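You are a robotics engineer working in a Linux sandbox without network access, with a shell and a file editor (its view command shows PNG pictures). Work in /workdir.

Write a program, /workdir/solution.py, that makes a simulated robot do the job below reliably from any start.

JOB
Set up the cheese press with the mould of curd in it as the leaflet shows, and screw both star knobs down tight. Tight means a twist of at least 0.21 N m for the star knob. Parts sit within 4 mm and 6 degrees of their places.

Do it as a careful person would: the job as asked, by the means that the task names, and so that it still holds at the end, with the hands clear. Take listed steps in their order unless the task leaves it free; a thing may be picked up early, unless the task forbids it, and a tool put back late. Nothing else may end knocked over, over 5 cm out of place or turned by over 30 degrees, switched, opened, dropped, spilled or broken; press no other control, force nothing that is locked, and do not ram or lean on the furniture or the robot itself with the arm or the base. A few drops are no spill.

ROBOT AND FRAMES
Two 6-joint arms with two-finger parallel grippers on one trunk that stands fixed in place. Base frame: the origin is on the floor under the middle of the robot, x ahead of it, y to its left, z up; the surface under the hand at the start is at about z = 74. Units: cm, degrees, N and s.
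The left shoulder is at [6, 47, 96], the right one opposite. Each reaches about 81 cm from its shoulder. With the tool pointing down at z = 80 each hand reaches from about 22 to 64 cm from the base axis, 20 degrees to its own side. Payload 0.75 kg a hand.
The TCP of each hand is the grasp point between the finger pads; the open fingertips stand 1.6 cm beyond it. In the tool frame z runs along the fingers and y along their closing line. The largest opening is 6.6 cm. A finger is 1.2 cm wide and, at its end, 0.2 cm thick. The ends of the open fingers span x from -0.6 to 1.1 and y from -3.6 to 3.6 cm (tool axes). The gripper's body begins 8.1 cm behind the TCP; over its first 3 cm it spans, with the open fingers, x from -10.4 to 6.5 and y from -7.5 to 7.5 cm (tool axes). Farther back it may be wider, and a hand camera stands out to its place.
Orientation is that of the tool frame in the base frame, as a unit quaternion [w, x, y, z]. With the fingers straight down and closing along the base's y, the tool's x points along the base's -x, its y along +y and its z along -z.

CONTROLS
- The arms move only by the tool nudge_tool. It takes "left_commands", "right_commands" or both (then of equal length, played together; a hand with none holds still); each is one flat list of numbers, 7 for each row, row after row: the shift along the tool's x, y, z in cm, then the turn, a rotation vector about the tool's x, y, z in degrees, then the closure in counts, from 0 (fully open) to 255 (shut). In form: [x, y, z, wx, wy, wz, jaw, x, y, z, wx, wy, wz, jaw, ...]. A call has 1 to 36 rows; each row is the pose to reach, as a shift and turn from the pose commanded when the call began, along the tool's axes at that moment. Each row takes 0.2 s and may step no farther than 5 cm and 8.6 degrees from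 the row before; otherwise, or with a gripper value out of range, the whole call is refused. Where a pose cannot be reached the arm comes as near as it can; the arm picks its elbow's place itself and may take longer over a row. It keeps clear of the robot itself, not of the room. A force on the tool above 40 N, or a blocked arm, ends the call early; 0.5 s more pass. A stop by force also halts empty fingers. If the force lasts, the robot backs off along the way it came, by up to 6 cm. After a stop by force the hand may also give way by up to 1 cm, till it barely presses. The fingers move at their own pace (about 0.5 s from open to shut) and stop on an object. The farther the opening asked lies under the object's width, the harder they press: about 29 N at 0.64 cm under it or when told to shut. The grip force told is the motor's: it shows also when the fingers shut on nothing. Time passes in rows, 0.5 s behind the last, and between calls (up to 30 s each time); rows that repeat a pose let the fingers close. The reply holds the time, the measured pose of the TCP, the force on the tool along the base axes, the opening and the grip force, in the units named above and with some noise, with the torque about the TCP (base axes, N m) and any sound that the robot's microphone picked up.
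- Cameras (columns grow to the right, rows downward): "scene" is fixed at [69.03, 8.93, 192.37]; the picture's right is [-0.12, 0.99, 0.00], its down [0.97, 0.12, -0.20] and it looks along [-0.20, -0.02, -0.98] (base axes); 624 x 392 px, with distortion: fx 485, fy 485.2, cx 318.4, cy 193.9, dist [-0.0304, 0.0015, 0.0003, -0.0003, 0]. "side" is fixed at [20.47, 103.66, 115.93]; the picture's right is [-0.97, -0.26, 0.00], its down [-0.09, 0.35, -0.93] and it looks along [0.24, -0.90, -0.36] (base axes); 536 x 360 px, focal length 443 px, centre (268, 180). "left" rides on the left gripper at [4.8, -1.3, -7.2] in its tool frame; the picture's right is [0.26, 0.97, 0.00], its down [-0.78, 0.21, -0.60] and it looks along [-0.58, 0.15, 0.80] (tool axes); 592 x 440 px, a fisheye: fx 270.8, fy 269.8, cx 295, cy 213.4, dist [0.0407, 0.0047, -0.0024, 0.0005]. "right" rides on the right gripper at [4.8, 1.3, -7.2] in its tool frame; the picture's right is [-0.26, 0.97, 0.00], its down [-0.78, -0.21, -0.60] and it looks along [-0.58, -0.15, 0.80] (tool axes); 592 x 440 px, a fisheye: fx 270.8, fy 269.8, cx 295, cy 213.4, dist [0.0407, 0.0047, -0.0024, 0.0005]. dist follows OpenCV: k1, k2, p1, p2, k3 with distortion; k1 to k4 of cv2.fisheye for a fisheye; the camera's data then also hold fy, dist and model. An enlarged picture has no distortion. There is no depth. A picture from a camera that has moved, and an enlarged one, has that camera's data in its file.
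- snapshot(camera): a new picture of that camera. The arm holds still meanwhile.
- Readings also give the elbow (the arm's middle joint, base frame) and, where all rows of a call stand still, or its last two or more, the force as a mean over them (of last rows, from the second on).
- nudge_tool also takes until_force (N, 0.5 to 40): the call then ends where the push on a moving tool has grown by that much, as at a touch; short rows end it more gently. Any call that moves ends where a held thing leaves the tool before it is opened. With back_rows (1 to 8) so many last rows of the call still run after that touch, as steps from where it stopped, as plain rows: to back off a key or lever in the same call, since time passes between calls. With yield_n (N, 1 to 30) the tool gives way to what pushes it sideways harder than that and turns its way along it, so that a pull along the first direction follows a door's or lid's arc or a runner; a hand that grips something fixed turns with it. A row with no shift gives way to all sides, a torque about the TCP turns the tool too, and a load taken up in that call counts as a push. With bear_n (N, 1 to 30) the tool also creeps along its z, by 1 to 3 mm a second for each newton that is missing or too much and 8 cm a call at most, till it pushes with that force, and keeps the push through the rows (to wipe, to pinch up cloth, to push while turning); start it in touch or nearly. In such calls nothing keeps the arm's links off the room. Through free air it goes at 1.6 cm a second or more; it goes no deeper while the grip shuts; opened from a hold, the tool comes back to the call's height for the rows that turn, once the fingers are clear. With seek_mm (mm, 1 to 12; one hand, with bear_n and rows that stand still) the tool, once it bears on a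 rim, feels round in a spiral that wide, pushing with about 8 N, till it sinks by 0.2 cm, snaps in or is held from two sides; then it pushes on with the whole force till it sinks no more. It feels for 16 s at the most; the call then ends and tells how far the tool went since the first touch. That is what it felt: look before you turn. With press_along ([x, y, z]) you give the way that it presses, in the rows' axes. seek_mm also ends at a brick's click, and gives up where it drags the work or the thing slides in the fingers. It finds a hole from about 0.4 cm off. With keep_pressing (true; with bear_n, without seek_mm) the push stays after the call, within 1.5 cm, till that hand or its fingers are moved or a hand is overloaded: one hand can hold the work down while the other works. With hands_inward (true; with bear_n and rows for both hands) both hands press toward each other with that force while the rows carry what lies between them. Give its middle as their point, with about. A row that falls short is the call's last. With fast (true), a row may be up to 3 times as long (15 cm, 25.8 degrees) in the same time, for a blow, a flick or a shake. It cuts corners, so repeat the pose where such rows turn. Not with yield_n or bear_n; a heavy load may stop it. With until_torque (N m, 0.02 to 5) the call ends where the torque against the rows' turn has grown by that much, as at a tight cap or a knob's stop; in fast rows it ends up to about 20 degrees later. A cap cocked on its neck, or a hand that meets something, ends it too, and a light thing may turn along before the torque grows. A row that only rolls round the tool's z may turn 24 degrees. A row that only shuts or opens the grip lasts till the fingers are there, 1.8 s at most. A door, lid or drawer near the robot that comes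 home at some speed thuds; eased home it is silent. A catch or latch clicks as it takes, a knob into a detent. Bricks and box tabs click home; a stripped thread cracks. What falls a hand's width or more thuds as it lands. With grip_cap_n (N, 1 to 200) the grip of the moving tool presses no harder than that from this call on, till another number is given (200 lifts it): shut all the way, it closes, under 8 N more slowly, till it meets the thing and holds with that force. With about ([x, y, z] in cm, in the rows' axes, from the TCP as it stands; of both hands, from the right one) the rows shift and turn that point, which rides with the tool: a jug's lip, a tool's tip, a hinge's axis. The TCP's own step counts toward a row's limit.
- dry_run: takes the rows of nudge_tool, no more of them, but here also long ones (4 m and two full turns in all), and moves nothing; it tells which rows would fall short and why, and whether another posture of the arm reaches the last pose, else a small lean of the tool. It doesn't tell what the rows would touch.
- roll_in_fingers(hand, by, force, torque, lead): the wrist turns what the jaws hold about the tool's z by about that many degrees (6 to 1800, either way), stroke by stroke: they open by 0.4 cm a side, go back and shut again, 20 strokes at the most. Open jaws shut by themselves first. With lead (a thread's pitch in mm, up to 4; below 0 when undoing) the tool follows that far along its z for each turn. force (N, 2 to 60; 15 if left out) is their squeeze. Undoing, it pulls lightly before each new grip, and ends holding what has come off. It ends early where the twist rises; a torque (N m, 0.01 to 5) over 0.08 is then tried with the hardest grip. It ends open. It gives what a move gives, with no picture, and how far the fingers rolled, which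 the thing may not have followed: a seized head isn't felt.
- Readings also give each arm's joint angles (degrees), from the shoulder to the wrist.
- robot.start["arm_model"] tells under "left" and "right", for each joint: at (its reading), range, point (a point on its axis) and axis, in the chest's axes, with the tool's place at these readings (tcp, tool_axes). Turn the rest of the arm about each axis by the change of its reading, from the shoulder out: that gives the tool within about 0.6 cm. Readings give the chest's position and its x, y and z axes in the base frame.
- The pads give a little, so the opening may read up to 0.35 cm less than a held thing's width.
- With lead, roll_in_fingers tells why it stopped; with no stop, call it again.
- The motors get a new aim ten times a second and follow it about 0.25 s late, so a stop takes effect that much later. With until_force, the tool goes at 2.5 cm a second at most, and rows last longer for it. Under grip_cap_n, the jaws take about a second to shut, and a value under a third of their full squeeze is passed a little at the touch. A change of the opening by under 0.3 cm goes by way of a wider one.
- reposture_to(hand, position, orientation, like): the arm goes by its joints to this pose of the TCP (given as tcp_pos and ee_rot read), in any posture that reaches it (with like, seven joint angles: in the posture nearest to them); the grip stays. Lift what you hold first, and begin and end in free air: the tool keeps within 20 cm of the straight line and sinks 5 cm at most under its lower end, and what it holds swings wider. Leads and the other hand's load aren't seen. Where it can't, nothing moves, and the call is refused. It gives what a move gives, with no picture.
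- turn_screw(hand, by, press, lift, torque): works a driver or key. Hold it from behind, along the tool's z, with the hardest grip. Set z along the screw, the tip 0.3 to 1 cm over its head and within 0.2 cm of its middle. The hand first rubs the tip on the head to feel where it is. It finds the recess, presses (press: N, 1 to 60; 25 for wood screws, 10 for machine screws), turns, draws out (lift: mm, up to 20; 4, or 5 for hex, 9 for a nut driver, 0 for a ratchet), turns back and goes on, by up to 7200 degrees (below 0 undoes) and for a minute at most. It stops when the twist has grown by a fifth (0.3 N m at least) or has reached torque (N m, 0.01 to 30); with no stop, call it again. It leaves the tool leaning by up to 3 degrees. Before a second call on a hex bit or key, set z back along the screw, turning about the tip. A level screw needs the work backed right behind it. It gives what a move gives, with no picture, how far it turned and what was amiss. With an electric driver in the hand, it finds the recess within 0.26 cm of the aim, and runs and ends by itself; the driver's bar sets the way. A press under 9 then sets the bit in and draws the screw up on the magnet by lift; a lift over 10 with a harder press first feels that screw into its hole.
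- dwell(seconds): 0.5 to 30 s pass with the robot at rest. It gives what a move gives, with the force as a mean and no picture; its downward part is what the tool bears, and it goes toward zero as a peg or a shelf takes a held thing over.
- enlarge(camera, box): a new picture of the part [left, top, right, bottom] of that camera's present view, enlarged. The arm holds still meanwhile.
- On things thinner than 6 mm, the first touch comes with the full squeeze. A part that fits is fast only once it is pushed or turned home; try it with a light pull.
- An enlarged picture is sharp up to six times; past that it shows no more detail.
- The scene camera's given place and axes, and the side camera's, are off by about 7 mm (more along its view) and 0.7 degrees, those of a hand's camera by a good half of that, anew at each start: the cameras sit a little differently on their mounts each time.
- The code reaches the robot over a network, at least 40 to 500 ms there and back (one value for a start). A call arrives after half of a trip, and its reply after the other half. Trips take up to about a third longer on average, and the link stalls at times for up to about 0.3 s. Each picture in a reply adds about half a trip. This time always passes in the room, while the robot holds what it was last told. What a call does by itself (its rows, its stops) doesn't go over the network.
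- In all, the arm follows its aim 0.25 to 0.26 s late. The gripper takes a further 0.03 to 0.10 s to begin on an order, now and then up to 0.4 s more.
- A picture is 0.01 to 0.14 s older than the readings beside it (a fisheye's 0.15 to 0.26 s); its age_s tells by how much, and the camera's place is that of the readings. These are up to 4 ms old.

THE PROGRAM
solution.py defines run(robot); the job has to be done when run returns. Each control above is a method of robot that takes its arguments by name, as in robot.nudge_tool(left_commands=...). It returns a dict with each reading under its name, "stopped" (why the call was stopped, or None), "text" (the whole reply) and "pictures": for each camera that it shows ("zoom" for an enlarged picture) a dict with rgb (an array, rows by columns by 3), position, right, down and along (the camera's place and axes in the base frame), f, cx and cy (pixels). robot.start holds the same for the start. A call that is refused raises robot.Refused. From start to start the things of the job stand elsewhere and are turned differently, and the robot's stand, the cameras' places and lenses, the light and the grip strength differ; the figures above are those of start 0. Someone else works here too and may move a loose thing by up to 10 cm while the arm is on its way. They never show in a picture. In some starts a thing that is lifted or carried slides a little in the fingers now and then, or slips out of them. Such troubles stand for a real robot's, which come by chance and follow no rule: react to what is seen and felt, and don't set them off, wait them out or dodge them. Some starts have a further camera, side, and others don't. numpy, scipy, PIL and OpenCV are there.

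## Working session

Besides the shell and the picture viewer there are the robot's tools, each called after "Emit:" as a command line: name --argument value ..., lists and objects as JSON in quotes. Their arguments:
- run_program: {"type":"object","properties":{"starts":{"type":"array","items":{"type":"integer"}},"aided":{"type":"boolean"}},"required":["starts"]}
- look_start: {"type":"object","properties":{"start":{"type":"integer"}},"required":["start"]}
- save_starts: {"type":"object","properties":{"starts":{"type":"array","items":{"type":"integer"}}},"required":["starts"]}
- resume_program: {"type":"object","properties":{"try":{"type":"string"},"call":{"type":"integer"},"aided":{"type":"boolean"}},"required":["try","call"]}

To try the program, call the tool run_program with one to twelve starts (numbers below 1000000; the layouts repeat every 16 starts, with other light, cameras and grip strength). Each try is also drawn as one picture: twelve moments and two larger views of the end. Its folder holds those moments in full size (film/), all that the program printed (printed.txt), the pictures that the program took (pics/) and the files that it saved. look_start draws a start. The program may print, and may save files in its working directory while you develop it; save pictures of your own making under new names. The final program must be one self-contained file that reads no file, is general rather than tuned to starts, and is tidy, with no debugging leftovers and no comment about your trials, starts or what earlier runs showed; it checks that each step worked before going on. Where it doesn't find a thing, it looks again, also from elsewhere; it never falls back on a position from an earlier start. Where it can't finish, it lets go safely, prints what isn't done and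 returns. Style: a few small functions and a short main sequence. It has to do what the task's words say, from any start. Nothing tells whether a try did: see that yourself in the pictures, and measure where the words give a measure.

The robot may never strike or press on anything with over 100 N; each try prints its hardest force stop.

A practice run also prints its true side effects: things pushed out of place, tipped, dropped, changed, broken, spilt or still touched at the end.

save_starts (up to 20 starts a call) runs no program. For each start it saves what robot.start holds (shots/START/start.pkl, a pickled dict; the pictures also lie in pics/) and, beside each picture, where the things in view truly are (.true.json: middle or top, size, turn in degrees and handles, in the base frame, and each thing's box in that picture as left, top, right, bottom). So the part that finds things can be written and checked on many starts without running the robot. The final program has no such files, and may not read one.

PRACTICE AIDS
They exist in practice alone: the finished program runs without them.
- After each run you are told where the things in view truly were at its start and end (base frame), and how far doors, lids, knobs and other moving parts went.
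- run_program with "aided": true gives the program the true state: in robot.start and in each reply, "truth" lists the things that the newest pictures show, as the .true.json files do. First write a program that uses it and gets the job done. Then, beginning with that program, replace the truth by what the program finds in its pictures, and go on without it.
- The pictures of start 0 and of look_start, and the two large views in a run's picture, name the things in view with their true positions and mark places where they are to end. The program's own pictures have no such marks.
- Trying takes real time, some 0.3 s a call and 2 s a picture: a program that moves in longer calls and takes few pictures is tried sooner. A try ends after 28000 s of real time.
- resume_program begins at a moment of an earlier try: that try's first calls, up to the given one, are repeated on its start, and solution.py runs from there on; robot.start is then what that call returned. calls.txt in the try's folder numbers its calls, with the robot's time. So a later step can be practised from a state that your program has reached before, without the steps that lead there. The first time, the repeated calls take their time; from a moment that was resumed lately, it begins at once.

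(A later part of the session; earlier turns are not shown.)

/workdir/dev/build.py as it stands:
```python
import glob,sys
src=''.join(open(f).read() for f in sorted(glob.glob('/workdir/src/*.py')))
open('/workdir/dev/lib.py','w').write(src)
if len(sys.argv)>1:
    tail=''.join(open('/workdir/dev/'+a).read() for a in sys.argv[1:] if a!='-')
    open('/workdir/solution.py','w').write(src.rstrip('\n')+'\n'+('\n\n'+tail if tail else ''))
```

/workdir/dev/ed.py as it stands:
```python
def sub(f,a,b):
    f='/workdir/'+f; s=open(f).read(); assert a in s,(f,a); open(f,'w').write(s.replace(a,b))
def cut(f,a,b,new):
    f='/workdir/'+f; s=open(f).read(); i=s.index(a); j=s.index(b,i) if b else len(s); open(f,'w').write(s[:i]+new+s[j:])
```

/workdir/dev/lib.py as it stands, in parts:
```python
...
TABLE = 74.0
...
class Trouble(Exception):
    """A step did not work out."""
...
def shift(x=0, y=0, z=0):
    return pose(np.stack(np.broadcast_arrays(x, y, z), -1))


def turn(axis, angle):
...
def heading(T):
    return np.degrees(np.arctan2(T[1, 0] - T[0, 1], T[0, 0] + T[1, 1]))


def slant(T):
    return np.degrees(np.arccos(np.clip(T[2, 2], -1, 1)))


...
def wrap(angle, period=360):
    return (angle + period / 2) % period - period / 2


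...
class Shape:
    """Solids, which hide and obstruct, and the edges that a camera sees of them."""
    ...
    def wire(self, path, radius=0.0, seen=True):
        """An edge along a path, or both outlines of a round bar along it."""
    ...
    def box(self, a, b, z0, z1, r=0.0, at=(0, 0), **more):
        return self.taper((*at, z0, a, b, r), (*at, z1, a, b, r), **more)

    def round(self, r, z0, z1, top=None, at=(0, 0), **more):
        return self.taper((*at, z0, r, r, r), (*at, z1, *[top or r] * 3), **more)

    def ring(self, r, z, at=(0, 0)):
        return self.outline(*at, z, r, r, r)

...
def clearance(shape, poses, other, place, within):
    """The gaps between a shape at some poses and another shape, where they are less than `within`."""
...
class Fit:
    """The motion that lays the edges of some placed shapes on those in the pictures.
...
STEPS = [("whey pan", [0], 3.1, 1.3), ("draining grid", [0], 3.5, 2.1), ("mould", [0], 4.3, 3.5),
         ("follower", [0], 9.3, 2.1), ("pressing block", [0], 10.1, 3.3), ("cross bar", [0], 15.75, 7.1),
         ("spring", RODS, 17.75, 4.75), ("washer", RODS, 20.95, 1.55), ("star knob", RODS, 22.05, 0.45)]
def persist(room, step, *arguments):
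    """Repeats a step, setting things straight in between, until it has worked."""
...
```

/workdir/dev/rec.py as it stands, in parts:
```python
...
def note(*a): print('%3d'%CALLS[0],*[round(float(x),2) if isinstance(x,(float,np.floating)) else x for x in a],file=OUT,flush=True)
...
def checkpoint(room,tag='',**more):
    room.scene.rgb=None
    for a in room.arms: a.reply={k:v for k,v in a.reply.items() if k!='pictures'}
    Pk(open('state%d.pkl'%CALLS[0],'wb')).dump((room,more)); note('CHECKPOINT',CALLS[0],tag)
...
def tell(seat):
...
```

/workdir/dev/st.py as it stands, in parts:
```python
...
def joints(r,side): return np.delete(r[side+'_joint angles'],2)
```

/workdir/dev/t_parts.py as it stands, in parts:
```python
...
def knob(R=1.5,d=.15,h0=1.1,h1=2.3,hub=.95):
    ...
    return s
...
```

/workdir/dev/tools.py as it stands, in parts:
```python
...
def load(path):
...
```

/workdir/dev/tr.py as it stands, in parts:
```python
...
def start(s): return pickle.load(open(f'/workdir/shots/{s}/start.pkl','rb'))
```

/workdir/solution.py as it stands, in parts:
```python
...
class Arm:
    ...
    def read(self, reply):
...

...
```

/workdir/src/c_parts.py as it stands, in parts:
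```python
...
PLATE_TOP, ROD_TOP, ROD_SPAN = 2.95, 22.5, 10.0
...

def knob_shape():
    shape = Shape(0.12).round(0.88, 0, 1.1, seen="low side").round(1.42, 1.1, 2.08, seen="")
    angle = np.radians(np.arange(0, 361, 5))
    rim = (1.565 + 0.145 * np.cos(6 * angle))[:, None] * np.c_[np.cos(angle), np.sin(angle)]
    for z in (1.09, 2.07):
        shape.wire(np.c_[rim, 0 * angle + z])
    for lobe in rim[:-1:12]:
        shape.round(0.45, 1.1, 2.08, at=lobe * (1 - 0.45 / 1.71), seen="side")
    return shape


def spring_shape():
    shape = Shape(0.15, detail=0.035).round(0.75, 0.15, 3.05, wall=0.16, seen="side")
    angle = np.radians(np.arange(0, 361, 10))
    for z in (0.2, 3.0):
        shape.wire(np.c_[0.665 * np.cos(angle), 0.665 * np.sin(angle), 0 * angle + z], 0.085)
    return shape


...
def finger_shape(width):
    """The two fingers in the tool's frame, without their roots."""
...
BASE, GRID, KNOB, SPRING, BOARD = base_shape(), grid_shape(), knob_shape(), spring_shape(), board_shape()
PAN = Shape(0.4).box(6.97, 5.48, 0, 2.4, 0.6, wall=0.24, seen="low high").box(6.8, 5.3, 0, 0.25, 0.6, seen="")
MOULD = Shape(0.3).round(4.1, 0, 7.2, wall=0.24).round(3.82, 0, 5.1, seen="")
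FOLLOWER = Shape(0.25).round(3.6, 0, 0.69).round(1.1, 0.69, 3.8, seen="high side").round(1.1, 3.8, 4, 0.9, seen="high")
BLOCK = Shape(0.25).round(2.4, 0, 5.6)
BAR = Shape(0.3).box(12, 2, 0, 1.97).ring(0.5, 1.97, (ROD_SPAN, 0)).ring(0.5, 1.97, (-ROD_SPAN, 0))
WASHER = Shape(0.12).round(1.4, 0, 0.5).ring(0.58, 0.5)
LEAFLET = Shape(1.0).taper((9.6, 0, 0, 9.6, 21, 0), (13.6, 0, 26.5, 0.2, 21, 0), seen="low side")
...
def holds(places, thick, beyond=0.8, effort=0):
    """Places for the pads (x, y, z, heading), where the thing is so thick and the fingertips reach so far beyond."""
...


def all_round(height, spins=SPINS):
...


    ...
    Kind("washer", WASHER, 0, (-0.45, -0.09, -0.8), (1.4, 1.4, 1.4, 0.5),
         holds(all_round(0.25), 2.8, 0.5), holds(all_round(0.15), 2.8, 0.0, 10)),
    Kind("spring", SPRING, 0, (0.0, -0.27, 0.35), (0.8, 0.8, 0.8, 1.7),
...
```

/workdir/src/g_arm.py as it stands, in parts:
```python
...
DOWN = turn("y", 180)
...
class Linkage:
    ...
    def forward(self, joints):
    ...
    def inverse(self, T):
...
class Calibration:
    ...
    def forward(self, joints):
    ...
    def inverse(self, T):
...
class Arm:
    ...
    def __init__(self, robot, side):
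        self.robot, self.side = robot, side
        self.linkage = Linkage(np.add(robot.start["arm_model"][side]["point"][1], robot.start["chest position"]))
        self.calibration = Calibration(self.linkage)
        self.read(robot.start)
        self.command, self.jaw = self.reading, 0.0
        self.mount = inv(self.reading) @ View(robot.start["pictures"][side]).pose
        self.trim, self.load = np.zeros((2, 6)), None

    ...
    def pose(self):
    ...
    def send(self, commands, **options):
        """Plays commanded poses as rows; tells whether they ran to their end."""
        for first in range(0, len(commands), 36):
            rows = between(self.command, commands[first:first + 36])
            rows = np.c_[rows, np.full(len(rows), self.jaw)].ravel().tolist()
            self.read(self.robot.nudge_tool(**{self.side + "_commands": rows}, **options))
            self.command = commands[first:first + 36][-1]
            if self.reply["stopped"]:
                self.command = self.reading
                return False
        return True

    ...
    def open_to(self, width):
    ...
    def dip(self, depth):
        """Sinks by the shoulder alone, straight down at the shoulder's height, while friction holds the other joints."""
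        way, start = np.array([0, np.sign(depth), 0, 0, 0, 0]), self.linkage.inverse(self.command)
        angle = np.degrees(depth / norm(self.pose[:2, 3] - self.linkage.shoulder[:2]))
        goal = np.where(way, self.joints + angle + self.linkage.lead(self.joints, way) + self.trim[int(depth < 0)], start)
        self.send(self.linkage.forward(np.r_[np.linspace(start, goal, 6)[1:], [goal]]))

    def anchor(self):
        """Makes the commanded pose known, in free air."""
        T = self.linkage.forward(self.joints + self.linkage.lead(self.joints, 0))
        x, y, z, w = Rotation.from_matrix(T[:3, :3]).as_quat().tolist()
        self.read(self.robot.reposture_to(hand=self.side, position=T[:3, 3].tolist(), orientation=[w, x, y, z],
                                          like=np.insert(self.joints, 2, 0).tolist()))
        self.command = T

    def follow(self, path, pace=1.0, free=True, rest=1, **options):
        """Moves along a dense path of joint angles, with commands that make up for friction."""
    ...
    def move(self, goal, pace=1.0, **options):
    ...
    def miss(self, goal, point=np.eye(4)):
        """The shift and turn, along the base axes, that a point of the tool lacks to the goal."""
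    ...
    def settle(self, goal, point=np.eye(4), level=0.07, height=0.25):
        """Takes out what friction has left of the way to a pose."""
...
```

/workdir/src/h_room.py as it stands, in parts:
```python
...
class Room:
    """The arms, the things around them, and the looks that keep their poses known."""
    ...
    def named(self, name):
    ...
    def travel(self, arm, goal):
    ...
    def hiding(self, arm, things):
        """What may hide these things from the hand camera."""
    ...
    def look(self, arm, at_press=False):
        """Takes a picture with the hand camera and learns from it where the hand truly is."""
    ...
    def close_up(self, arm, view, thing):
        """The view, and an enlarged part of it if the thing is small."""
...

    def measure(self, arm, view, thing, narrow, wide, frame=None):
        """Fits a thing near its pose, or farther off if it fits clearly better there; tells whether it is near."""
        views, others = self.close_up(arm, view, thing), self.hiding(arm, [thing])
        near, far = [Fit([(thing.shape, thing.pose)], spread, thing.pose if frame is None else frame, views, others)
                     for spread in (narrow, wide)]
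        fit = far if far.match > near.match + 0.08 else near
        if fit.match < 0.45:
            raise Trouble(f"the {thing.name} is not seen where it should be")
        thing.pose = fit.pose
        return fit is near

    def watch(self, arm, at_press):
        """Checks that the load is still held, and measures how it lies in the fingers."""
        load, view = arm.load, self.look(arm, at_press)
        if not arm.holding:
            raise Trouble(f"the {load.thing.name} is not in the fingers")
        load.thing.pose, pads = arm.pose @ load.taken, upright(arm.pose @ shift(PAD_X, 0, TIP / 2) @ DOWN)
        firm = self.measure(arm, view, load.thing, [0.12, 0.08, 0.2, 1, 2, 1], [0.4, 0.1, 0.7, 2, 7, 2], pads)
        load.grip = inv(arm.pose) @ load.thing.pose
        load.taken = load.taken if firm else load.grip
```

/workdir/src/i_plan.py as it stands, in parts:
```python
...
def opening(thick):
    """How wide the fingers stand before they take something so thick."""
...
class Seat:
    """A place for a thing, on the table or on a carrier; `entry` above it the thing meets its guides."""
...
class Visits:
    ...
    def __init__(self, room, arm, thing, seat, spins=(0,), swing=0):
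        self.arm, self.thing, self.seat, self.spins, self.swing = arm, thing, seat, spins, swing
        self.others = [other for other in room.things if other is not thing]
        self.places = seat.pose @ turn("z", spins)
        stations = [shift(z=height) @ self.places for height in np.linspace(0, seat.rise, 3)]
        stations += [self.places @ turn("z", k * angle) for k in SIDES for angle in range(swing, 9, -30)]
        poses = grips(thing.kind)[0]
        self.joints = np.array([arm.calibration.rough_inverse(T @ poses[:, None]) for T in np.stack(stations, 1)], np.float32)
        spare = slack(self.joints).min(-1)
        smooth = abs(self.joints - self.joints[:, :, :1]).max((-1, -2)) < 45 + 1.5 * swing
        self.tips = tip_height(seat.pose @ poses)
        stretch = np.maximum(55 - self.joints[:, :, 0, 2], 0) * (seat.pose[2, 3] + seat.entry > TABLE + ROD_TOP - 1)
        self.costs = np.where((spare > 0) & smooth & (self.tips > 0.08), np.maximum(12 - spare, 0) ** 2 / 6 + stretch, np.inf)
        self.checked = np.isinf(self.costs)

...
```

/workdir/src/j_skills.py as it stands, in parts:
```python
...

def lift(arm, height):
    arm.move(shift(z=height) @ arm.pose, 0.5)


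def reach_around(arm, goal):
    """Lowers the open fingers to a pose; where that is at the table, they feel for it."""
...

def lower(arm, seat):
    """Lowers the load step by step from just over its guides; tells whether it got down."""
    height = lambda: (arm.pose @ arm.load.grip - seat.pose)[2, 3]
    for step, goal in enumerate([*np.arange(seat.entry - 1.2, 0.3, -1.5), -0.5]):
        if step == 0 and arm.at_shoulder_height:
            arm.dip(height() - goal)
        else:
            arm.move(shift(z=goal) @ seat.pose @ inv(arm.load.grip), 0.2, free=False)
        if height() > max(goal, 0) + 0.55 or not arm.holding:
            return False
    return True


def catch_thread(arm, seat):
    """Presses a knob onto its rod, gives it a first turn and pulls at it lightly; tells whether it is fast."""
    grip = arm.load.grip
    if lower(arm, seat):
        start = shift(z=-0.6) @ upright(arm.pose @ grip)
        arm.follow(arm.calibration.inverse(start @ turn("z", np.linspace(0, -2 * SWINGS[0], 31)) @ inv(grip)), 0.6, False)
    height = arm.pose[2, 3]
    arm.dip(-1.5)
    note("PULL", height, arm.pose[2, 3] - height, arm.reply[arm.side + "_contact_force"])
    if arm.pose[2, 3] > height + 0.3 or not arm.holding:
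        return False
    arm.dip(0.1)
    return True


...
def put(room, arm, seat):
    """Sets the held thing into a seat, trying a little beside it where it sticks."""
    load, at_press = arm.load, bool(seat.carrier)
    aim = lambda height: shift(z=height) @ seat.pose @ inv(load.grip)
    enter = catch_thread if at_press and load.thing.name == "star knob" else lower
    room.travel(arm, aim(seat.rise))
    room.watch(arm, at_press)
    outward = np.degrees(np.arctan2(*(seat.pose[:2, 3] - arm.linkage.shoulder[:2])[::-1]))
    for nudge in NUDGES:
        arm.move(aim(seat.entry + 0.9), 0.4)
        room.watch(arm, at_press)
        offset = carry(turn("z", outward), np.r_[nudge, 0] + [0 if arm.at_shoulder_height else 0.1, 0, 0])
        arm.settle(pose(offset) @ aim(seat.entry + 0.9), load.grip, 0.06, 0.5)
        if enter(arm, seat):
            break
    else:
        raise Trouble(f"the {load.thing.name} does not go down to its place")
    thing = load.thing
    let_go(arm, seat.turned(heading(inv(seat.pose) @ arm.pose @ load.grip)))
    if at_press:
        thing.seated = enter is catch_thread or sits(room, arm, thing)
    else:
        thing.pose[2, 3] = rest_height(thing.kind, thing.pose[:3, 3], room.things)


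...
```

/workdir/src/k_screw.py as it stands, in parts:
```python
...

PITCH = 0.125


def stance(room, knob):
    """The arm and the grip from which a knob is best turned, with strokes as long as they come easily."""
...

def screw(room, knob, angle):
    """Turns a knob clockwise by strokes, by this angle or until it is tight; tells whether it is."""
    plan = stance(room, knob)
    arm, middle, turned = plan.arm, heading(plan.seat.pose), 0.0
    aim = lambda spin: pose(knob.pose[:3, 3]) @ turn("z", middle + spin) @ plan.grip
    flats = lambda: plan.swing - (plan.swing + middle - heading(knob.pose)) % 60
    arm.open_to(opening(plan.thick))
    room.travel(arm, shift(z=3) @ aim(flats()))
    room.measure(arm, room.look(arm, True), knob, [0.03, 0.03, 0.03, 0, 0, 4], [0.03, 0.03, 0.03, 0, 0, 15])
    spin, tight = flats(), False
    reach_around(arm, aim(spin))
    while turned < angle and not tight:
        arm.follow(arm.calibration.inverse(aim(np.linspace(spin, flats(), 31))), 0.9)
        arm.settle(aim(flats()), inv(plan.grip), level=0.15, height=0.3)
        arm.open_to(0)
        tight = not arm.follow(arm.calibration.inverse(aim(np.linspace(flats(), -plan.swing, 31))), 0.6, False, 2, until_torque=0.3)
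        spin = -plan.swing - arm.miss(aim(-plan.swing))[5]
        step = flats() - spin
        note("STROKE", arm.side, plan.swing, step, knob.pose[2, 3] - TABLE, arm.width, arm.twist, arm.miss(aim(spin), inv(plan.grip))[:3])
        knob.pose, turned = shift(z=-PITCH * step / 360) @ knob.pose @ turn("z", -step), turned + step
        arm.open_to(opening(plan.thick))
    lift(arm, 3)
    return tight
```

```bash
cd /workdir; python3 - <<'E'
import sys; sys.path.insert(0,'dev')
from ed import *
c='src/c_parts.py'
cut(c,'def knob_shape','def spring_shape','''def knob_shape():
    shape = Shape(0.12).round(0.9, 0, 1.1, seen="low side").round(1.44, 1.1, 2.1, seen="")
    angle = np.radians(np.arange(0, 361, 5))
    rim = (1.6 + 0.142 * np.cos(6 * angle))[:, None] * np.c_[np.cos(angle), np.sin(angle)]
    for z in (1.1, 2.1):
        shape.wire(np.c_[rim, 0 * angle + z])
    for lobe in rim[:-1:12]:
        shape.round(0.45, 1.1, 2.1, at=lobe * (1 - 0.45 / 1.742), seen="")
    return shape


''')
sub(c,'''round(0.75, 0.15, 3.05, wall=0.16, seen="side")''','''round(0.75, 0.15, 3.1, wall=0.18, seen="side")''')
sub(c,'''    for z in (0.2, 3.0):
        shape.wire(np.c_[0.665 * np.cos(angle), 0.665 * np.sin(angle), 0 * angle + z], 0.085)''','''    for z in (0.2, 3.07):
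        shape.wire(np.c_[0.655 * np.cos(angle), 0.655 * np.sin(angle), 0 * angle + z], 0.095)''')
sub(c,'box(6.97, 5.48, 0, 2.4, 0.6','box(6.96, 5.48, 0, 2.37, 0.6')
sub(c,'round(4.1, 0, 7.2, wall=0.24).round(3.82','round(4.1, 0, 7.2, wall=0.32).round(3.75')
sub(c,'round(1.1, 0.69, 3.8, seen="high side").round(1.1, 3.8, 4, 0.9, seen="high")','round(1.05, 0.69, 3.8, seen="high side").round(1.05, 3.8, 4, 0.92, seen="high")')
sub(c,'round(2.4, 0, 5.6)','round(2.4, 0, 5.55)')
sub(c,'box(12, 2, 0, 1.97).ring(0.5, 1.97, (ROD_SPAN, 0)).ring(0.5, 1.97, (-ROD_SPAN, 0))','box(12, 2.01, 0, 1.97).ring(0.48, 1.97, (ROD_SPAN, 0)).ring(0.48, 1.97, (-ROD_SPAN, 0))')
sub(c,'round(1.4, 0, 0.5).ring(0.58, 0.5)','round(1.405, 0, 0.4).ring(0.57, 0.4)')
sub(c,'holds(all_round(0.25), 2.8, 0.5)','holds(all_round(0.2), 2.8, 0.5)')
g='src/g_arm.py'
sub(g,'''                self.command = self.reading
                return False''','''                self.anchor()
                return False''')
sub(g,'"""Makes the commanded pose known, in free air."""','"""Makes the commanded pose known: it is the one that keeps the arm where it is."""')
sub(g,'self.command, self.jaw = self.reading, 0.0','self.command, self.jaw = None, 0.0')
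sub(g,'''        self.send(self.linkage.forward(np.r_[np.linspace(start, goal, 6)[1:], [goal]]))''','''        goal[1] = (max if depth > 0 else min)(goal[1], start[1] + angle / 2)
        self.send(self.linkage.forward(np.r_[np.linspace(start, goal, int(abs(depth)) + 4)[1:], [goal]]))''')
h='src/h_room.py'
cut(h,'    def measure','    def watch','''    def measure(self, arm, view, thing, narrow, wide, frame=None, possible=lambda place: True):
        """Fits a thing near its pose, or farther off if it fits clearly better there; tells whether it is near."""
        views, others = self.close_up(arm, view, thing), self.hiding(arm, [thing])
        near, far = [Fit([(thing.shape, thing.pose)], spread, thing.pose if frame is None else frame, views, others)
                     for spread in (narrow, wide)]
        fit = far if far.match > near.match + 0.08 and possible(far.pose) else near
        if fit.match < 0.42:
            raise Trouble(f"the {thing.name} is not seen where it should be")
        thing.pose = fit.pose
        return fit is near

''')
sub(h,'''        firm = self.measure(arm, view, load.thing, [0.12, 0.08, 0.2, 1, 2, 1], [0.4, 0.1, 0.7, 2, 7, 2], pads)''',
'''        pinched = lambda place: clearance(finger_shape(round(arm.width, 1)), arm.pose[None], load.thing.shape, place, 1) < 0.15
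        firm = self.measure(arm, view, load.thing, [0.12, 0.08, 0.2, 1, 2, 1], [0.4, 0.1, 0.5, 2, 7, 2], pads, pinched)''')
p='src/i_plan.py'
sub(p,'''        stretch = np.maximum(55 - self.joints[:, :, 0, 2], 0) * (seat.pose[2, 3] + seat.entry > TABLE + ROD_TOP - 1)''',
'''        stretch = 1.5 * np.maximum(55 - np.delete(self.joints[..., 2], 2, -1).min(-1), 0) * (seat.pose[2, 3] > TABLE + 15)''')
j='src/j_skills.py'
cut(j,'NUDGES','def lift','''NUDGES = [(0, 0), (-0.14, 0), (0, 0.14), (0, -0.14), (0.14, 0), (-0.17, 0.2), (-0.17, -0.2), (-0.3, 0),
          (0.15, 0.22), (0.15, -0.22), (0.3, 0), (0, 0)]


''')
cut(j,'def lower','def catch_thread','''def lower(arm, seat):
    """Lowers the load step by step from just over its guides until it rests; tells whether that is at its seat."""
    height = lambda: (arm.pose @ arm.load.grip - seat.pose)[2, 3]
    for step, goal in enumerate([*np.arange(seat.entry - 1.2, 0.3, -1.5), -0.5, -1.1, -1.7]):
        if step == 0 and arm.at_shoulder_height:
            arm.dip(height() - goal)
        else:
            arm.move(shift(z=goal) @ seat.pose @ inv(arm.load.grip), 0.2, free=False)
        if height() > goal + (0.55 if goal > 0 else 0.3) or not arm.holding:
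            break
    return height() < 0.55 and arm.holding


''')
sub(j,"np.r_[nudge, 0] + [0 if arm.at_shoulder_height else 0.1, 0, 0])","np.r_[nudge, 0] - [0.04, 0, 0])")
k='src/k_screw.py'
cut(k,'def screw',None,'''def draw_up(arm, knob, angle):
    """Turns a gripped knob on in small steps, by this angle at most; tells whether its twist at rest shows it tight."""
    axis = pose((arm.reading @ inv(arm.pose) @ knob.pose)[:3, 3])
    for _ in range(int(angle / 2.5)):
        arm.send(np.array([axis @ turn("z", -2.5) @ inv(axis) @ arm.command] * 2))
        note("PROBE", heading(arm.pose @ DOWN), heading(arm.command @ DOWN), arm.twist, arm.width, arm.reply[arm.side + "_contact_force"])
        if arm.twist > TIGHT:
            return True
    return False


def screw(room, knob, angle):
    """Turns a knob clockwise by strokes, by this angle or until it is tight; tells whether it is."""
    plan = stance(room, knob)
    arm, middle, turned = plan.arm, heading(plan.seat.pose), 0.0
    aim = lambda spin: pose(knob.pose[:3, 3]) @ turn("z", middle + spin) @ plan.grip
    spin = lambda: wrap(heading(arm.pose @ inv(plan.grip)) - middle)
    flats = lambda: plan.swing - (plan.swing + middle - heading(knob.pose)) % 60
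    swing = lambda to, *more, **options: arm.follow(arm.calibration.inverse(aim(np.linspace(spin(), to, 31))), *more, **options)
    arm.open_to(opening(plan.thick))
    room.travel(arm, shift(z=3) @ aim(flats()))
    room.measure(arm, room.look(arm, True), knob, [0.03, 0.03, 0.03, 0, 0, 4], [0.03, 0.03, 0.1, 0, 0, 15])
    reach_around(arm, aim(flats()))
    tight = False
    while turned < angle and not tight:
        if turned:
            swing(flats())
            arm.settle(aim(flats()), inv(plan.grip), level=0.2, height=0.35)
        arm.open_to(0)
        if not swing(-plan.swing, 0.9 if knob.pose[2, 3] > TABLE + 21.65 else 0.6, False, until_torque=0.3):
            tight = draw_up(arm, knob, min(spin() + plan.swing, 40))
        step = max(flats() - spin(), 0.1)
        note("STROKE", arm.side, 180 - slant(plan.grip), plan.swing, step, knob.pose[2, 3] - TABLE, arm.width, arm.twist, arm.joints[2], arm.miss(aim(spin()), inv(plan.grip))[:3])
        knob.pose, turned = shift(z=-PITCH * step / 360) @ knob.pose @ turn("z", -step), turned + step
        arm.open_to(opening(plan.thick))
    lift(arm, 3)
    return tight
''')
sub(k,'PITCH = 0.125','PITCH = 0.125\nTIGHT = 0.5')
E
cat > dev/x_d.py <<'E'
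def main(robot):
    global TIGHT
    room=Room(robot); checkpoint(room,'ready')
    for name,places,height,entry in STEPS:
        seats=[Seat(shift(x,0,height),entry,room.base) for x in places]
        for seat in seats:
            persist(room,assemble,name,seat,seats[-1]); checkpoint(room,name)
    knobs=room.named('star knob')
    for angle in (1600,300,300,300,300,300,300):
        tight=[screw(room,k,angle) for k in knobs]; [tell(Seat(k.pose)) for k in knobs]; checkpoint(room,'round')
        if all(tight): break
    for TIGHT in (.5,1.2):
        tight=[screw(room,k,200) for k in knobs]; [tell(Seat(k.pose)) for k in knobs]; checkpoint(room,'more')
E
python3 dev/build.py rec.py x_d.py; timeout 500 python3 dev/t_plan.py 1 6 9 10 12 13 14 15
```

```text
1 4s pan:l5/5 grid:l30/40 moul:r0/1 foll:r15/9 bloc:r10/6 bar:l0/1>(31,12)>r5/3 spri:r0/1 spri:r35/20 wash:r0/1 wash:r35/19 knob:r0/1 knob:r40/23
6 4s pan:l5/4 grid:l30/37 moul:r0/1 foll:r0/2 bloc:r0/0 bar:l0/1>(31,12)>r5/4 spri:r20/12 spri:r0/1 wash:r20/11 wash:r0/1 knob:r45/40 knob:r25/15
9 4s pan:l0/0 grid:l50/56 moul:r0/1 foll:r10/6 bloc:r35/19 bar:l0/3 spri:r5/5 spri:r0/1>(27,0)>l0/0 wash:r0/1 wash:r50/27 knob:r45/34 knob:r25/15>(27,-4)>l0/0
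10 3s pan:l5/4 grid:l40/35 moul:r0/1 foll:r15/8 bloc:r15/9 bar:l0/1>(31,0)>r15/9 spri:r5/4 spri:r50/28 wash:r5/3 wash:r50/26 knob:r10/6 knob:r40/33>(31,0)>l25/15
12 5s pan:r0/1 grid:l0/2>(31,4)>l30/36 moul:r0/0 foll:r0/1 bloc:r0/1 bar:l0/1>(35,0)>r0/0 spri:r0/1 spri:r15/9 wash:r0/1 wash:r15/8 knob:r20/14 knob:r20/12
13 2s pan:l20/12 grid:l55/47 moul:r0/1 foll:r50/41 bloc:r5/4 bar:l0/1>(31,4)>r0/0 spri:r0/1 spri:r40/22 wash:r0/1 wash:r40/22 knob:r0/1 knob:r50/28
14 5s pan:l0/1 grid:l50/47 moul:l15/8 foll:r45/24 bloc:r45/26 bar:l20/37 spri:r35/18 spri:r0/0>(31,0)>l15/8 wash:r35/18 wash:r0/0>(31,0)>l15/18 knob:r45/25 knob:r50/46>(31,0)>l20/11
15 13s pan:l0/1 grid:l30/53 moul:l0/0 foll:r45/25 bloc:r45/24 bar:l0/1 spri:r40/23 spri:r40/25>(31,0)>l20/11 wash:r40/22 wash:r10/16>(35,0)>l20/21 knob:r50/38 knob:r0/0>(31,0)>l25/14
```

```bash
cd /workdir; sed -i 's/    axis = pose((arm.reading @ inv(arm.pose) @ knob.pose)\[:3, 3\])/    axis = arm.reading @ inv(arm.pose) @ knob.pose/' src/k_screw.py; python3 dev/build.py rec.py x_d.py
python3 - <<'E'
import ast,builtins,sys
src=open('/workdir/solution.py').read(); t=ast.parse(src)
import symtable
def walk(s,g):
    for y in s.get_symbols():
        if y.is_global() and y.is_referenced() and y.get_name() not in g and not hasattr(builtins,y.get_name()): print('undefined',y.get_name(),'in',s.get_name())
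    for c in s.get_children(): walk(c,g)
top=symtable.symtable(src,'s','exec'); walk(top,{y.get_name() for y in top.get_symbols() if y.is_assigned() or y.is_imported() or y.is_namespace()})
E
```

```text
(no output)
```

Emit:
run_program --starts '[1,6,9,10,12,13,14,15]' --aided true

```text
start 1: the program ran to its end; ended at 260 s after 165 calls; force stops 0; side effects: none; picture: runs/021_start1/film.png
truly, at the start (base frame, cm): press base middle [43.9, -6.5, 85.2], turned 5.0 degrees; whey pan middle [42.1, 17.7, 75.2], turned -119.0 degrees; draining grid middle [64.2, 22.2, 76.1], turned -108.0 degrees; cheese mould middle [31.7, -25.2, 77.6], turned 98.0 degrees; follower middle [20.7, -32.2, 76.0], turned -22.0 degrees; pressing block middle [67.0, -40.4, 76.8], turned -114.0 degrees; cross bar middle [46.2, 39.2, 75.0], turned -17.0 degrees; spring middle [56.2, -49.5, 75.6], turned -106.0 degrees; brass washer middle [58.5, -35.4, 76.0], turned -90.0 degrees; spring middle [34.2, -33.9, 75.6], turned -118.0 degrees; brass washer middle [53.5, -35.4, 76.0], turned -90.0 degrees; star knob middle [44.9, -42.4, 75.1], turned 121.0 degrees; star knob middle [59.1, -39.9, 75.9], turned 89.0 degrees; peg board middle [56.0, -35.9, 75.2], turned 180.0 degrees
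truly, at the end (base frame, cm): press base middle [43.9, -6.5, 85.2], turned 5.0 degrees; whey pan middle [43.8, -6.5, 78.3], turned -175.0 degrees; draining grid middle [43.9, -6.6, 79.6], turned -175.0 degrees; cheese mould middle [43.9, -6.4, 81.9], turned 103.0 degrees; follower middle [20.7, -32.2, 76.0], turned -22.0 degrees; pressing block middle [67.0, -40.4, 76.8], turned -114.0 degrees; cross bar middle [46.2, 39.2, 75.0], turned -17.0 degrees; spring middle [56.2, -49.5, 75.6], turned -106.0 degrees; brass washer middle [58.5, -35.4, 76.0], turned -90.0 degrees; spring middle [34.2, -33.9, 75.6], turned -118.0 degrees; brass washer middle [53.5, -35.4, 76.0], turned -90.0 degrees; star knob middle [44.9, -42.4, 75.1], turned 121.0 degrees; star knob middle [59.1, -39.9, 75.9], turned 89.0 degrees; folded green t-shirt middle [41.2, 80.5, 77.1], turned -89.0 degrees; folded green t-shirt middle [41.5, 81.0, 75.0], turned -91.0 degrees; gingerbread ridge middle [41.7, -95.0, 77.1], turned -90.0 degrees
g.pose[1, 3])), seat)
  File "solution.py", line 1586, in g
    r=f(*a,**k); after(r,*a,**k); return r
  File "solution.py", line 1350, in plan_carry
    raise Trouble(f"no way was found to bring the {thing.name} to its place")
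<run_path>.Trouble: no way was found to bring the follower to its place

start 6: the program ran to its end; ended at 1294 s after 702 calls; force stops 0; side effects: none; picture: runs/021_start6/film.png
truly, at the start (base frame, cm): press base middle [41.7, -7.6, 85.2], turned -18.0 degrees; whey pan middle [39.1, 13.5, 75.2], turned -100.0 degrees; draining grid middle [55.7, 14.0, 76.1], turned -108.0 degrees; cheese mould middle [37.8, -28.7, 77.6], turned -53.0 degrees; follower middle [30.9, -40.6, 76.0], turned -80.0 degrees; pressing block middle [50.1, -24.7, 76.8], turned -124.0 degrees; cross bar middle [47.1, 31.9, 75.0], turned 171.0 degrees; spring middle [41.9, -41.4, 75.6], turned 126.0 degrees; brass washer middle [56.7, -44.8, 76.0], turned -90.0 degrees; spring middle [59.2, -25.8, 75.6], turned 39.0 degrees; brass washer middle [51.7, -44.8, 76.0], turned -90.0 degrees; star knob middle [77.3, -47.1, 75.1], turned -141.0 degrees; star knob middle [68.4, -28.0, 75.1], turned 41.0 degrees; peg board middle [54.2, -45.3, 75.2], turned -180.0 degrees
truly, at the end (base frame, cm): press base middle [41.7, -7.7, 85.2], turned -18.0 degrees; whey pan middle [41.7, -7.7, 78.3], turned 162.0 degrees; draining grid middle [41.8, -7.7, 79.5], turned 163.0 degrees; cheese mould middle [41.8, -7.7, 81.8], turned -26.0 degrees; follower middle [41.9, -7.7, 85.2], turned -51.0 degrees; pressing block middle [41.9, -7.6, 86.8], turned -96.0 degrees; cross bar middle [41.7, -7.8, 90.6], turned -18.0 degrees; spring middle [51.1, -10.8, 93.2], turned -177.0 degrees; brass washer middle [32.1, -4.7, 95.0], turned -42.0 degrees; spring middle [32.1, -4.7, 93.2], turned 73.0 degrees; brass washer middle [51.1, -10.8, 95.0], turned -59.0 degrees; star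 knob middle [51.2, -10.7, 96.4], turned -137.0 degrees; star knob middle [32.1, -4.7, 96.4], turned 1.0 degrees; folded green t-shirt middle [41.2, 75.5, 77.1], turned -89.0 degrees; folded green t-shirt middle [41.5, 75.9, 75.0], turned -91.0 degrees
, 0, 0, 15])
    ~~~~~~~~~~~~^^^^^^^^^^^^^^^^^^^^^^^^^^^^^^^^^^^^^^^^^^^^^^^^^^^^^^^^^^^^^^^^^^^^^^^^^^^^^^^^^^^^^^^^^^^
  File "solution.py", line 1148, in measure
    raise Trouble(f"the {thing.name} is not seen where it should be")
<run_path>.Trouble: the star knob is not seen where it should be

start 9: the program ran to its end; ended at 628 s after 483 calls; force stops 0; side effects: none; picture: runs/021_start9/film.png
truly, at the start (base frame, cm): press base middle [40.7, 2.4, 85.2], turned 81.0 degrees; whey pan middle [61.3, 24.1, 75.2], turned -91.0 degrees; draining grid middle [63.4, -1.1, 76.1], turned -124.0 degrees; cheese mould middle [45.1, -19.1, 77.6], turned 26.0 degrees; follower middle [48.8, -32.1, 76.0], turned -125.0 degrees; pressing block middle [66.8, -15.8, 76.8], turned 172.0 degrees; cross bar middle [54.7, 48.2, 75.0], turned 166.0 degrees; spring middle [39.1, -28.8, 75.6], turned -167.0 degrees; brass washer middle [67.0, -32.0, 76.0], turned -90.0 degrees; spring middle [65.8, -45.1, 75.6], turned 77.0 degrees; brass washer middle [62.0, -32.0, 76.0], turned -90.0 degrees; star knob middle [73.8, -24.3, 75.1], turned -166.0 degrees; star knob middle [66.8, -23.6, 75.1], turned 67.0 degrees; gingerbread roof middle [42.2, -90.0, 75.4], turned -90.0 degrees; gingerbread ridge middle [51.7, -90.0, 77.1], turned -90.0 degrees; gingerbread wall middle [56.1, -90.0, 78.3], turned -90.0 degrees
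truly, at the end (base frame, cm): press base middle [40.7, 2.4, 85.2], turned 81.0 degrees; whey pan middle [40.8, 2.3, 78.3], turned -100.0 degrees; draining grid middle [40.7, 2.2, 79.6], turned -100.0 degrees; cheese mould middle [40.7, 2.4, 81.9], turned 46.0 degrees; follower middle [40.8, 2.4, 85.3], turned -88.0 degrees; pressing block middle [40.8, 2.3, 86.9], turned 163.0 degrees; cross bar middle [40.7, 2.3, 90.7], turned 81.0 degrees; spring middle [42.4, 12.2, 93.2], turned -114.0 degrees; brass washer middle [42.2, 12.3, 95.1], turned -92.0 degrees; spring middle [39.1, -7.6, 93.4], turned 116.0 degrees; brass washer middle [39.1, -7.4, 95.2], turned -54.0 degrees; star knob middle [73.8, -24.3, 75.1], turned -164.0 degrees; star knob middle [66.8, -23.6, 75.1], turned 67.0 degrees; folded green t-shirt middle [51.2, 85.5, 77.1], turned -89.0 degrees; gingerbread roof middle [42.2, -90.0, 75.4], turned -90.0 degrees; gingerbread ridge middle [51.7, -90.0, 77.1], turned -90.0 degrees
.pose[1, 3])), seat)
  File "solution.py", line 1586, in g
    r=f(*a,**k); after(r,*a,**k); return r
  File "solution.py", line 1350, in plan_carry
    raise Trouble(f"no way was found to bring the {thing.name} to its place")
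<run_path>.Trouble: no way was found to bring the star knob to its place

start 10: the program ran to its end; ended at 1808 s after 1143 calls; force stops 0; side effects: none; picture: runs/021_start10/film.png
truly, at the start (base frame, cm): press base middle [48.0, -2.9, 85.2], turned -96.0 degrees; whey pan middle [47.3, 22.2, 75.2], turned -80.0 degrees; draining grid middle [63.5, 24.4, 76.1], turned -69.0 degrees; cheese mould middle [45.2, -24.5, 77.6], turned 91.0 degrees; follower middle [67.7, -52.5, 76.0], turned 70.0 degrees; pressing block middle [48.7, -38.3, 76.8], turned 67.0 degrees; cross bar middle [57.2, 38.9, 75.0], turned 168.0 degrees; spring middle [41.1, -35.0, 75.6], turned 39.0 degrees; brass washer middle [67.0, -37.0, 76.0], turned -90.0 degrees; spring middle [56.1, -25.2, 75.6], turned 165.0 degrees; brass washer middle [62.0, -37.0, 76.0], turned -90.0 degrees; star knob middle [74.9, -29.6, 75.1], turned 77.0 degrees; star knob middle [55.6, -42.0, 75.1], turned -79.0 degrees; peg board middle [64.5, -37.5, 75.2], turned 180.0 degrees
truly, at the end (base frame, cm): press base middle [48.0, -2.9, 85.2], turned -96.0 degrees; whey pan middle [48.0, -2.9, 78.3], turned -96.0 degrees; draining grid middle [48.1, -2.9, 79.5], turned -96.0 degrees; cheese mould middle [48.1, -2.8, 81.8], turned 115.0 degrees; follower middle [48.2, -2.7, 85.2], turned 125.0 degrees; pressing block middle [48.2, -2.7, 86.8], turned 108.0 degrees; cross bar middle [47.9, -2.9, 90.6], turned 84.0 degrees; spring middle [46.9, -12.8, 93.2], turned 92.0 degrees; brass washer middle [48.9, 7.1, 95.0], turned -87.0 degrees; spring middle [49.0, 7.1, 93.2], turned 138.0 degrees; brass washer middle [46.9, -12.8, 95.0], turned -76.0 degrees; star knob middle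 [49.0, 7.1, 96.4], turned 62.0 degrees; star knob middle [47.0, -12.8, 96.4], turned -43.0 degrees; folded green t-shirt middle [51.2, 80.5, 77.1], turned -89.0 degrees; peg board middle [64.5, -37.5, 75.2], turned 179.0 degrees; folded green t-shirt middle [51.5, 80.9, 75.0], turned -91.0 degrees

start 12: the program ran to its end; ended at 1630 s after 938 calls; force stops 0; side effects: none; picture: runs/021_start12/film.png
truly, at the start (base frame, cm): press base middle [41.4, -14.1, 85.2], turned 2.0 degrees; whey pan middle [33.9, 7.3, 75.2], turned -21.0 degrees; draining grid middle [55.2, 8.1, 76.1], turned -79.0 degrees; cheese mould middle [51.4, -32.6, 77.6], turned 85.0 degrees; follower middle [42.8, -47.1, 76.0], turned -89.0 degrees; pressing block middle [39.5, -58.4, 76.8], turned 41.0 degrees; cross bar middle [57.2, 28.8, 75.0], turned 3.0 degrees; spring middle [43.3, -30.0, 75.6], turned -41.0 degrees; brass washer middle [57.5, -48.2, 76.0], turned -98.0 degrees; spring middle [38.6, -38.7, 75.6], turned 134.0 degrees; brass washer middle [52.5, -47.5, 76.0], turned -98.0 degrees; star knob middle [70.2, -52.2, 75.1], turned -13.0 degrees; star knob middle [29.4, -30.9, 75.1], turned -66.0 degrees; peg board middle [54.9, -48.3, 75.2], turned 172.0 degrees
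truly, at the end (base frame, cm): press base middle [41.4, -14.1, 85.2], turned 2.0 degrees; whey pan middle [41.5, -14.1, 78.3], turned 2.0 degrees; draining grid middle [41.5, -14.2, 79.6], turned 2.0 degrees; cheese mould middle [41.5, -14.0, 81.9], turned 102.0 degrees; follower middle [41.5, -14.0, 85.3], turned -40.0 degrees; pressing block middle [41.5, -13.9, 86.9], turned 104.0 degrees; cross bar middle [41.5, -14.1, 90.8], turned 2.0 degrees; spring middle [51.5, -13.8, 93.4], turned -23.0 degrees; brass washer middle [31.4, -14.3, 95.2], turned -52.0 degrees; spring middle [31.4, -14.3, 93.4], turned 174.0 degrees; brass washer middle [51.4, -13.7, 95.2], turned -67.0 degrees; star knob middle [31.4, -14.3, 96.6], turned 118.0 degrees; star knob middle [51.4, -13.8, 96.6], turned -118.0 degrees; leaflet middle [78.3, -13.6, 87.3], turned -82.0 degrees; folded green t-shirt middle [41.2, 70.5, 77.1], turned -89.0 degrees; folded green t-shirt middle [41.5, 70.9, 75.0], turned -91.0 degrees

start 13: the program ran to its end; ended at 1676 s after 1126 calls; force stops 0; side effects: none; picture: runs/021_start13/film.png
truly, at the start (base frame, cm): press base middle [47.7, -8.2, 85.2], turned 14.0 degrees; whey pan middle [47.3, 18.6, 75.2], turned -85.0 degrees; draining grid middle [65.8, 15.2, 76.1], turned -83.0 degrees; cheese mould middle [45.5, -29.2, 77.6], turned 177.0 degrees; follower middle [78.6, -40.1, 76.0], turned 175.0 degrees; pressing block middle [32.1, -39.3, 76.8], turned 68.0 degrees; cross bar middle [63.9, 34.3, 75.0], turned -23.0 degrees; spring middle [54.3, -61.7, 75.6], turned -127.0 degrees; brass washer middle [60.0, -44.7, 76.0], turned -91.0 degrees; spring middle [47.9, -45.7, 75.6], turned 53.0 degrees; brass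 washer middle [55.0, -44.5, 76.0], turned -91.0 degrees; star knob middle [60.9, -32.2, 75.1], turned -161.0 degrees; star knob middle [59.4, -23.2, 75.1], turned -3.0 degrees; peg board middle [57.5, -45.1, 75.2], turned 179.0 degrees
truly, at the end (base frame, cm): press base middle [47.7, -8.2, 85.2], turned 13.0 degrees; whey pan middle [47.7, -8.2, 78.3], turned 13.0 degrees; draining grid middle [47.8, -8.2, 79.5], turned -167.0 degrees; cheese mould middle [47.8, -8.1, 81.8], turned -156.0 degrees; follower middle [47.8, -8.1, 85.2], turned -97.0 degrees; pressing block middle [47.8, -8.0, 86.8], turned 95.0 degrees; cross bar middle [47.8, -8.2, 90.6], turned -167.0 degrees; spring middle [38.1, -10.4, 93.2], turned -76.0 degrees; brass washer middle [38.0, -10.4, 95.0], turned -60.0 degrees; spring middle [57.5, -5.8, 93.2], turned -10.0 degrees; brass washer middle [57.5, -5.9, 95.0], turned -103.0 degrees; star knob middle [38.0, -10.5, 96.4], turned -106.0 degrees; star knob middle [57.5, -5.9, 96.4], turned -171.0 degrees; folded green t-shirt middle [46.2, 75.5, 77.1], turned -89.0 degrees; folded green t-shirt middle [46.5, 75.9, 75.0], turned -91.0 degrees

start 14: the program ran to its end; ended at 1741 s after 1077 calls; force stops 0; side effects: none; picture: runs/021_start14/film.png
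truly, at the start (base frame, cm): press base middle [53.6, 5.3, 85.2], turned -86.0 degrees; whey pan middle [34.8, 19.2, 75.2], turned -71.0 degrees; draining grid middle [52.0, 29.8, 76.1], turned -91.0 degrees; cheese mould middle [32.7, -1.7, 77.6], turned 137.0 degrees; follower middle [29.8, -19.4, 76.0], turned 131.0 degrees; pressing block middle [56.4, -13.0, 76.8], turned 82.0 degrees; cross bar middle [60.9, 44.5, 75.0], turned 10.0 degrees; spring middle [47.0, -23.5, 75.6], turned -114.0 degrees; brass washer middle [57.7, -26.1, 76.0], turned -93.0 degrees; spring middle [64.6, -31.5, 75.6], turned -4.0 degrees; brass washer middle [52.7, -25.8, 76.0], turned -93.0 degrees; star knob middle [72.0, -20.3, 75.1], turned -130.0 degrees; star knob middle [47.6, -45.9, 75.1], turned -139.0 degrees; peg board middle [55.1, -26.5, 75.2], turned 177.0 degrees
truly, at the end (base frame, cm): press base middle [53.6, 5.3, 85.2], turned -86.0 degrees; whey pan middle [53.6, 5.3, 78.3], turned -85.0 degrees; draining grid middle [53.7, 5.2, 79.5], turned -85.0 degrees; cheese mould middle [53.7, 5.2, 81.8], turned 155.0 degrees; follower middle [53.7, 5.3, 85.2], turned -135.0 degrees; pressing block middle [53.8, 5.3, 86.8], turned 100.0 degrees; cross bar middle [53.6, 5.4, 90.6], turned -86.0 degrees; spring middle [52.8, 15.2, 93.2], turned -35.0 degrees; brass washer middle [54.3, -4.7, 95.0], turned -52.0 degrees; spring middle [54.4, -4.7, 93.2], turned -5.0 degrees; brass washer middle [52.8, 15.2, 95.0], turned -37.0 degrees; star knob middle [52.9, 15.3, 96.4], turned -54.0 degrees; star knob middle [54.4, -4.7, 96.4], turned 0.0 degrees; leaflet middle [76.2, 8.5, 87.3], turned -85.0 degrees; gingerbread ridge middle [41.7, -85.0, 77.1], turned -90.0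 degrees; gingerbread roof middle [32.2, -85.0, 75.4], turned -90.0 degrees
, 0, 0, 15])
    ~~~~~~~~~~~~^^^^^^^^^^^^^^^^^^^^^^^^^^^^^^^^^^^^^^^^^^^^^^^^^^^^^^^^^^^^^^^^^^^^^^^^^^^^^^^^^^^^^^^^^^^
  File "solution.py", line 1148, in measure
    raise Trouble(f"the {thing.name} is not seen where it should be")
<run_path>.Trouble: the star knob is not seen where it should be

start 15: the program ran to its end; ended at 1275 s after 947 calls; force stops 0; side effects: cp bar is still touched; picture: runs/021_start15/film.png
truly, at the start (base frame, cm): press base middle [44.3, 13.4, 85.2], turned 1.0 degrees; whey pan middle [38.1, 32.8, 75.2], turned 120.0 degrees; draining grid middle [70.1, 34.1, 76.1], turned -18.0 degrees; cheese mould middle [34.9, -5.7, 77.6], turned 48.0 degrees; follower middle [43.2, -30.0, 76.0], turned -98.0 degrees; pressing block middle [59.7, -1.3, 76.8], turned 101.0 degrees; cross bar middle [54.0, 48.5, 75.0], turned -6.0 degrees; spring middle [60.5, -34.5, 75.6], turned -164.0 degrees; brass washer middle [62.0, -22.0, 76.0], turned -90.0 degrees; spring middle [73.2, -28.9, 75.6], turned -45.0 degrees; brass washer middle [57.0, -22.0, 76.0], turned -90.0 degrees; star knob middle [47.4, -13.6, 75.1], turned -16.0 degrees; star knob middle [69.2, -21.5, 75.1], turned -17.0 degrees; peg board middle [59.5, -22.5, 75.2], turned -180.0 degrees
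truly, at the end (base frame, cm): press base middle [44.3, 13.4, 85.2], turned 1.0 degrees; whey pan middle [44.4, 13.4, 78.3], turned -180.0 degrees; draining grid middle [44.5, 13.4, 79.6], turned 0.0 degrees; cheese mould middle [44.4, 13.3, 81.9], turned 66.0 degrees; follower middle [44.2, 13.3, 85.3], turned -140.0 degrees; pressing block middle [44.2, 13.3, 86.9], turned 119.0 degrees; cross bar middle [28.0, 69.4, 108.0], turned 44.0 degrees; spring middle [60.5, -34.5, 75.6], turned -164.0 degrees; brass washer middle [62.0, -22.0, 76.0], turned -90.0 degrees; spring middle [73.2, -28.9, 75.6], turned -45.0 degrees; brass washer middle [57.0, -22.0, 76.0], turned -90.0 degrees; star knob middle [47.4, -13.6, 75.1], turned -16.0 degrees; star knob middle [69.2, -21.5, 75.1], turned -17.0 degrees; gingerbread roof middle [37.2, -80.0, 75.4], turned -90.0 degrees; gingerbread ridge middle [46.7, -80.0, 77.1], turned -90.0 degrees; gingerbread wall middle [51.1, -80.0, 78.3], turned -90.0 degrees
m,name)
    ~~~~~~~^^^^^^^^^^^^^^^^^^^^^^^^^^^^^^^^^^^
  File "solution.py", line 1543, in persist
    if step(room, *arguments):
       ~~~~^^^^^^^^^^^^^^^^^^
  File "solution.py", line 1557, in assemble
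    raise Trouble(f"the {name} was not found")
<run_path>.Trouble: the cross bar was not found
```

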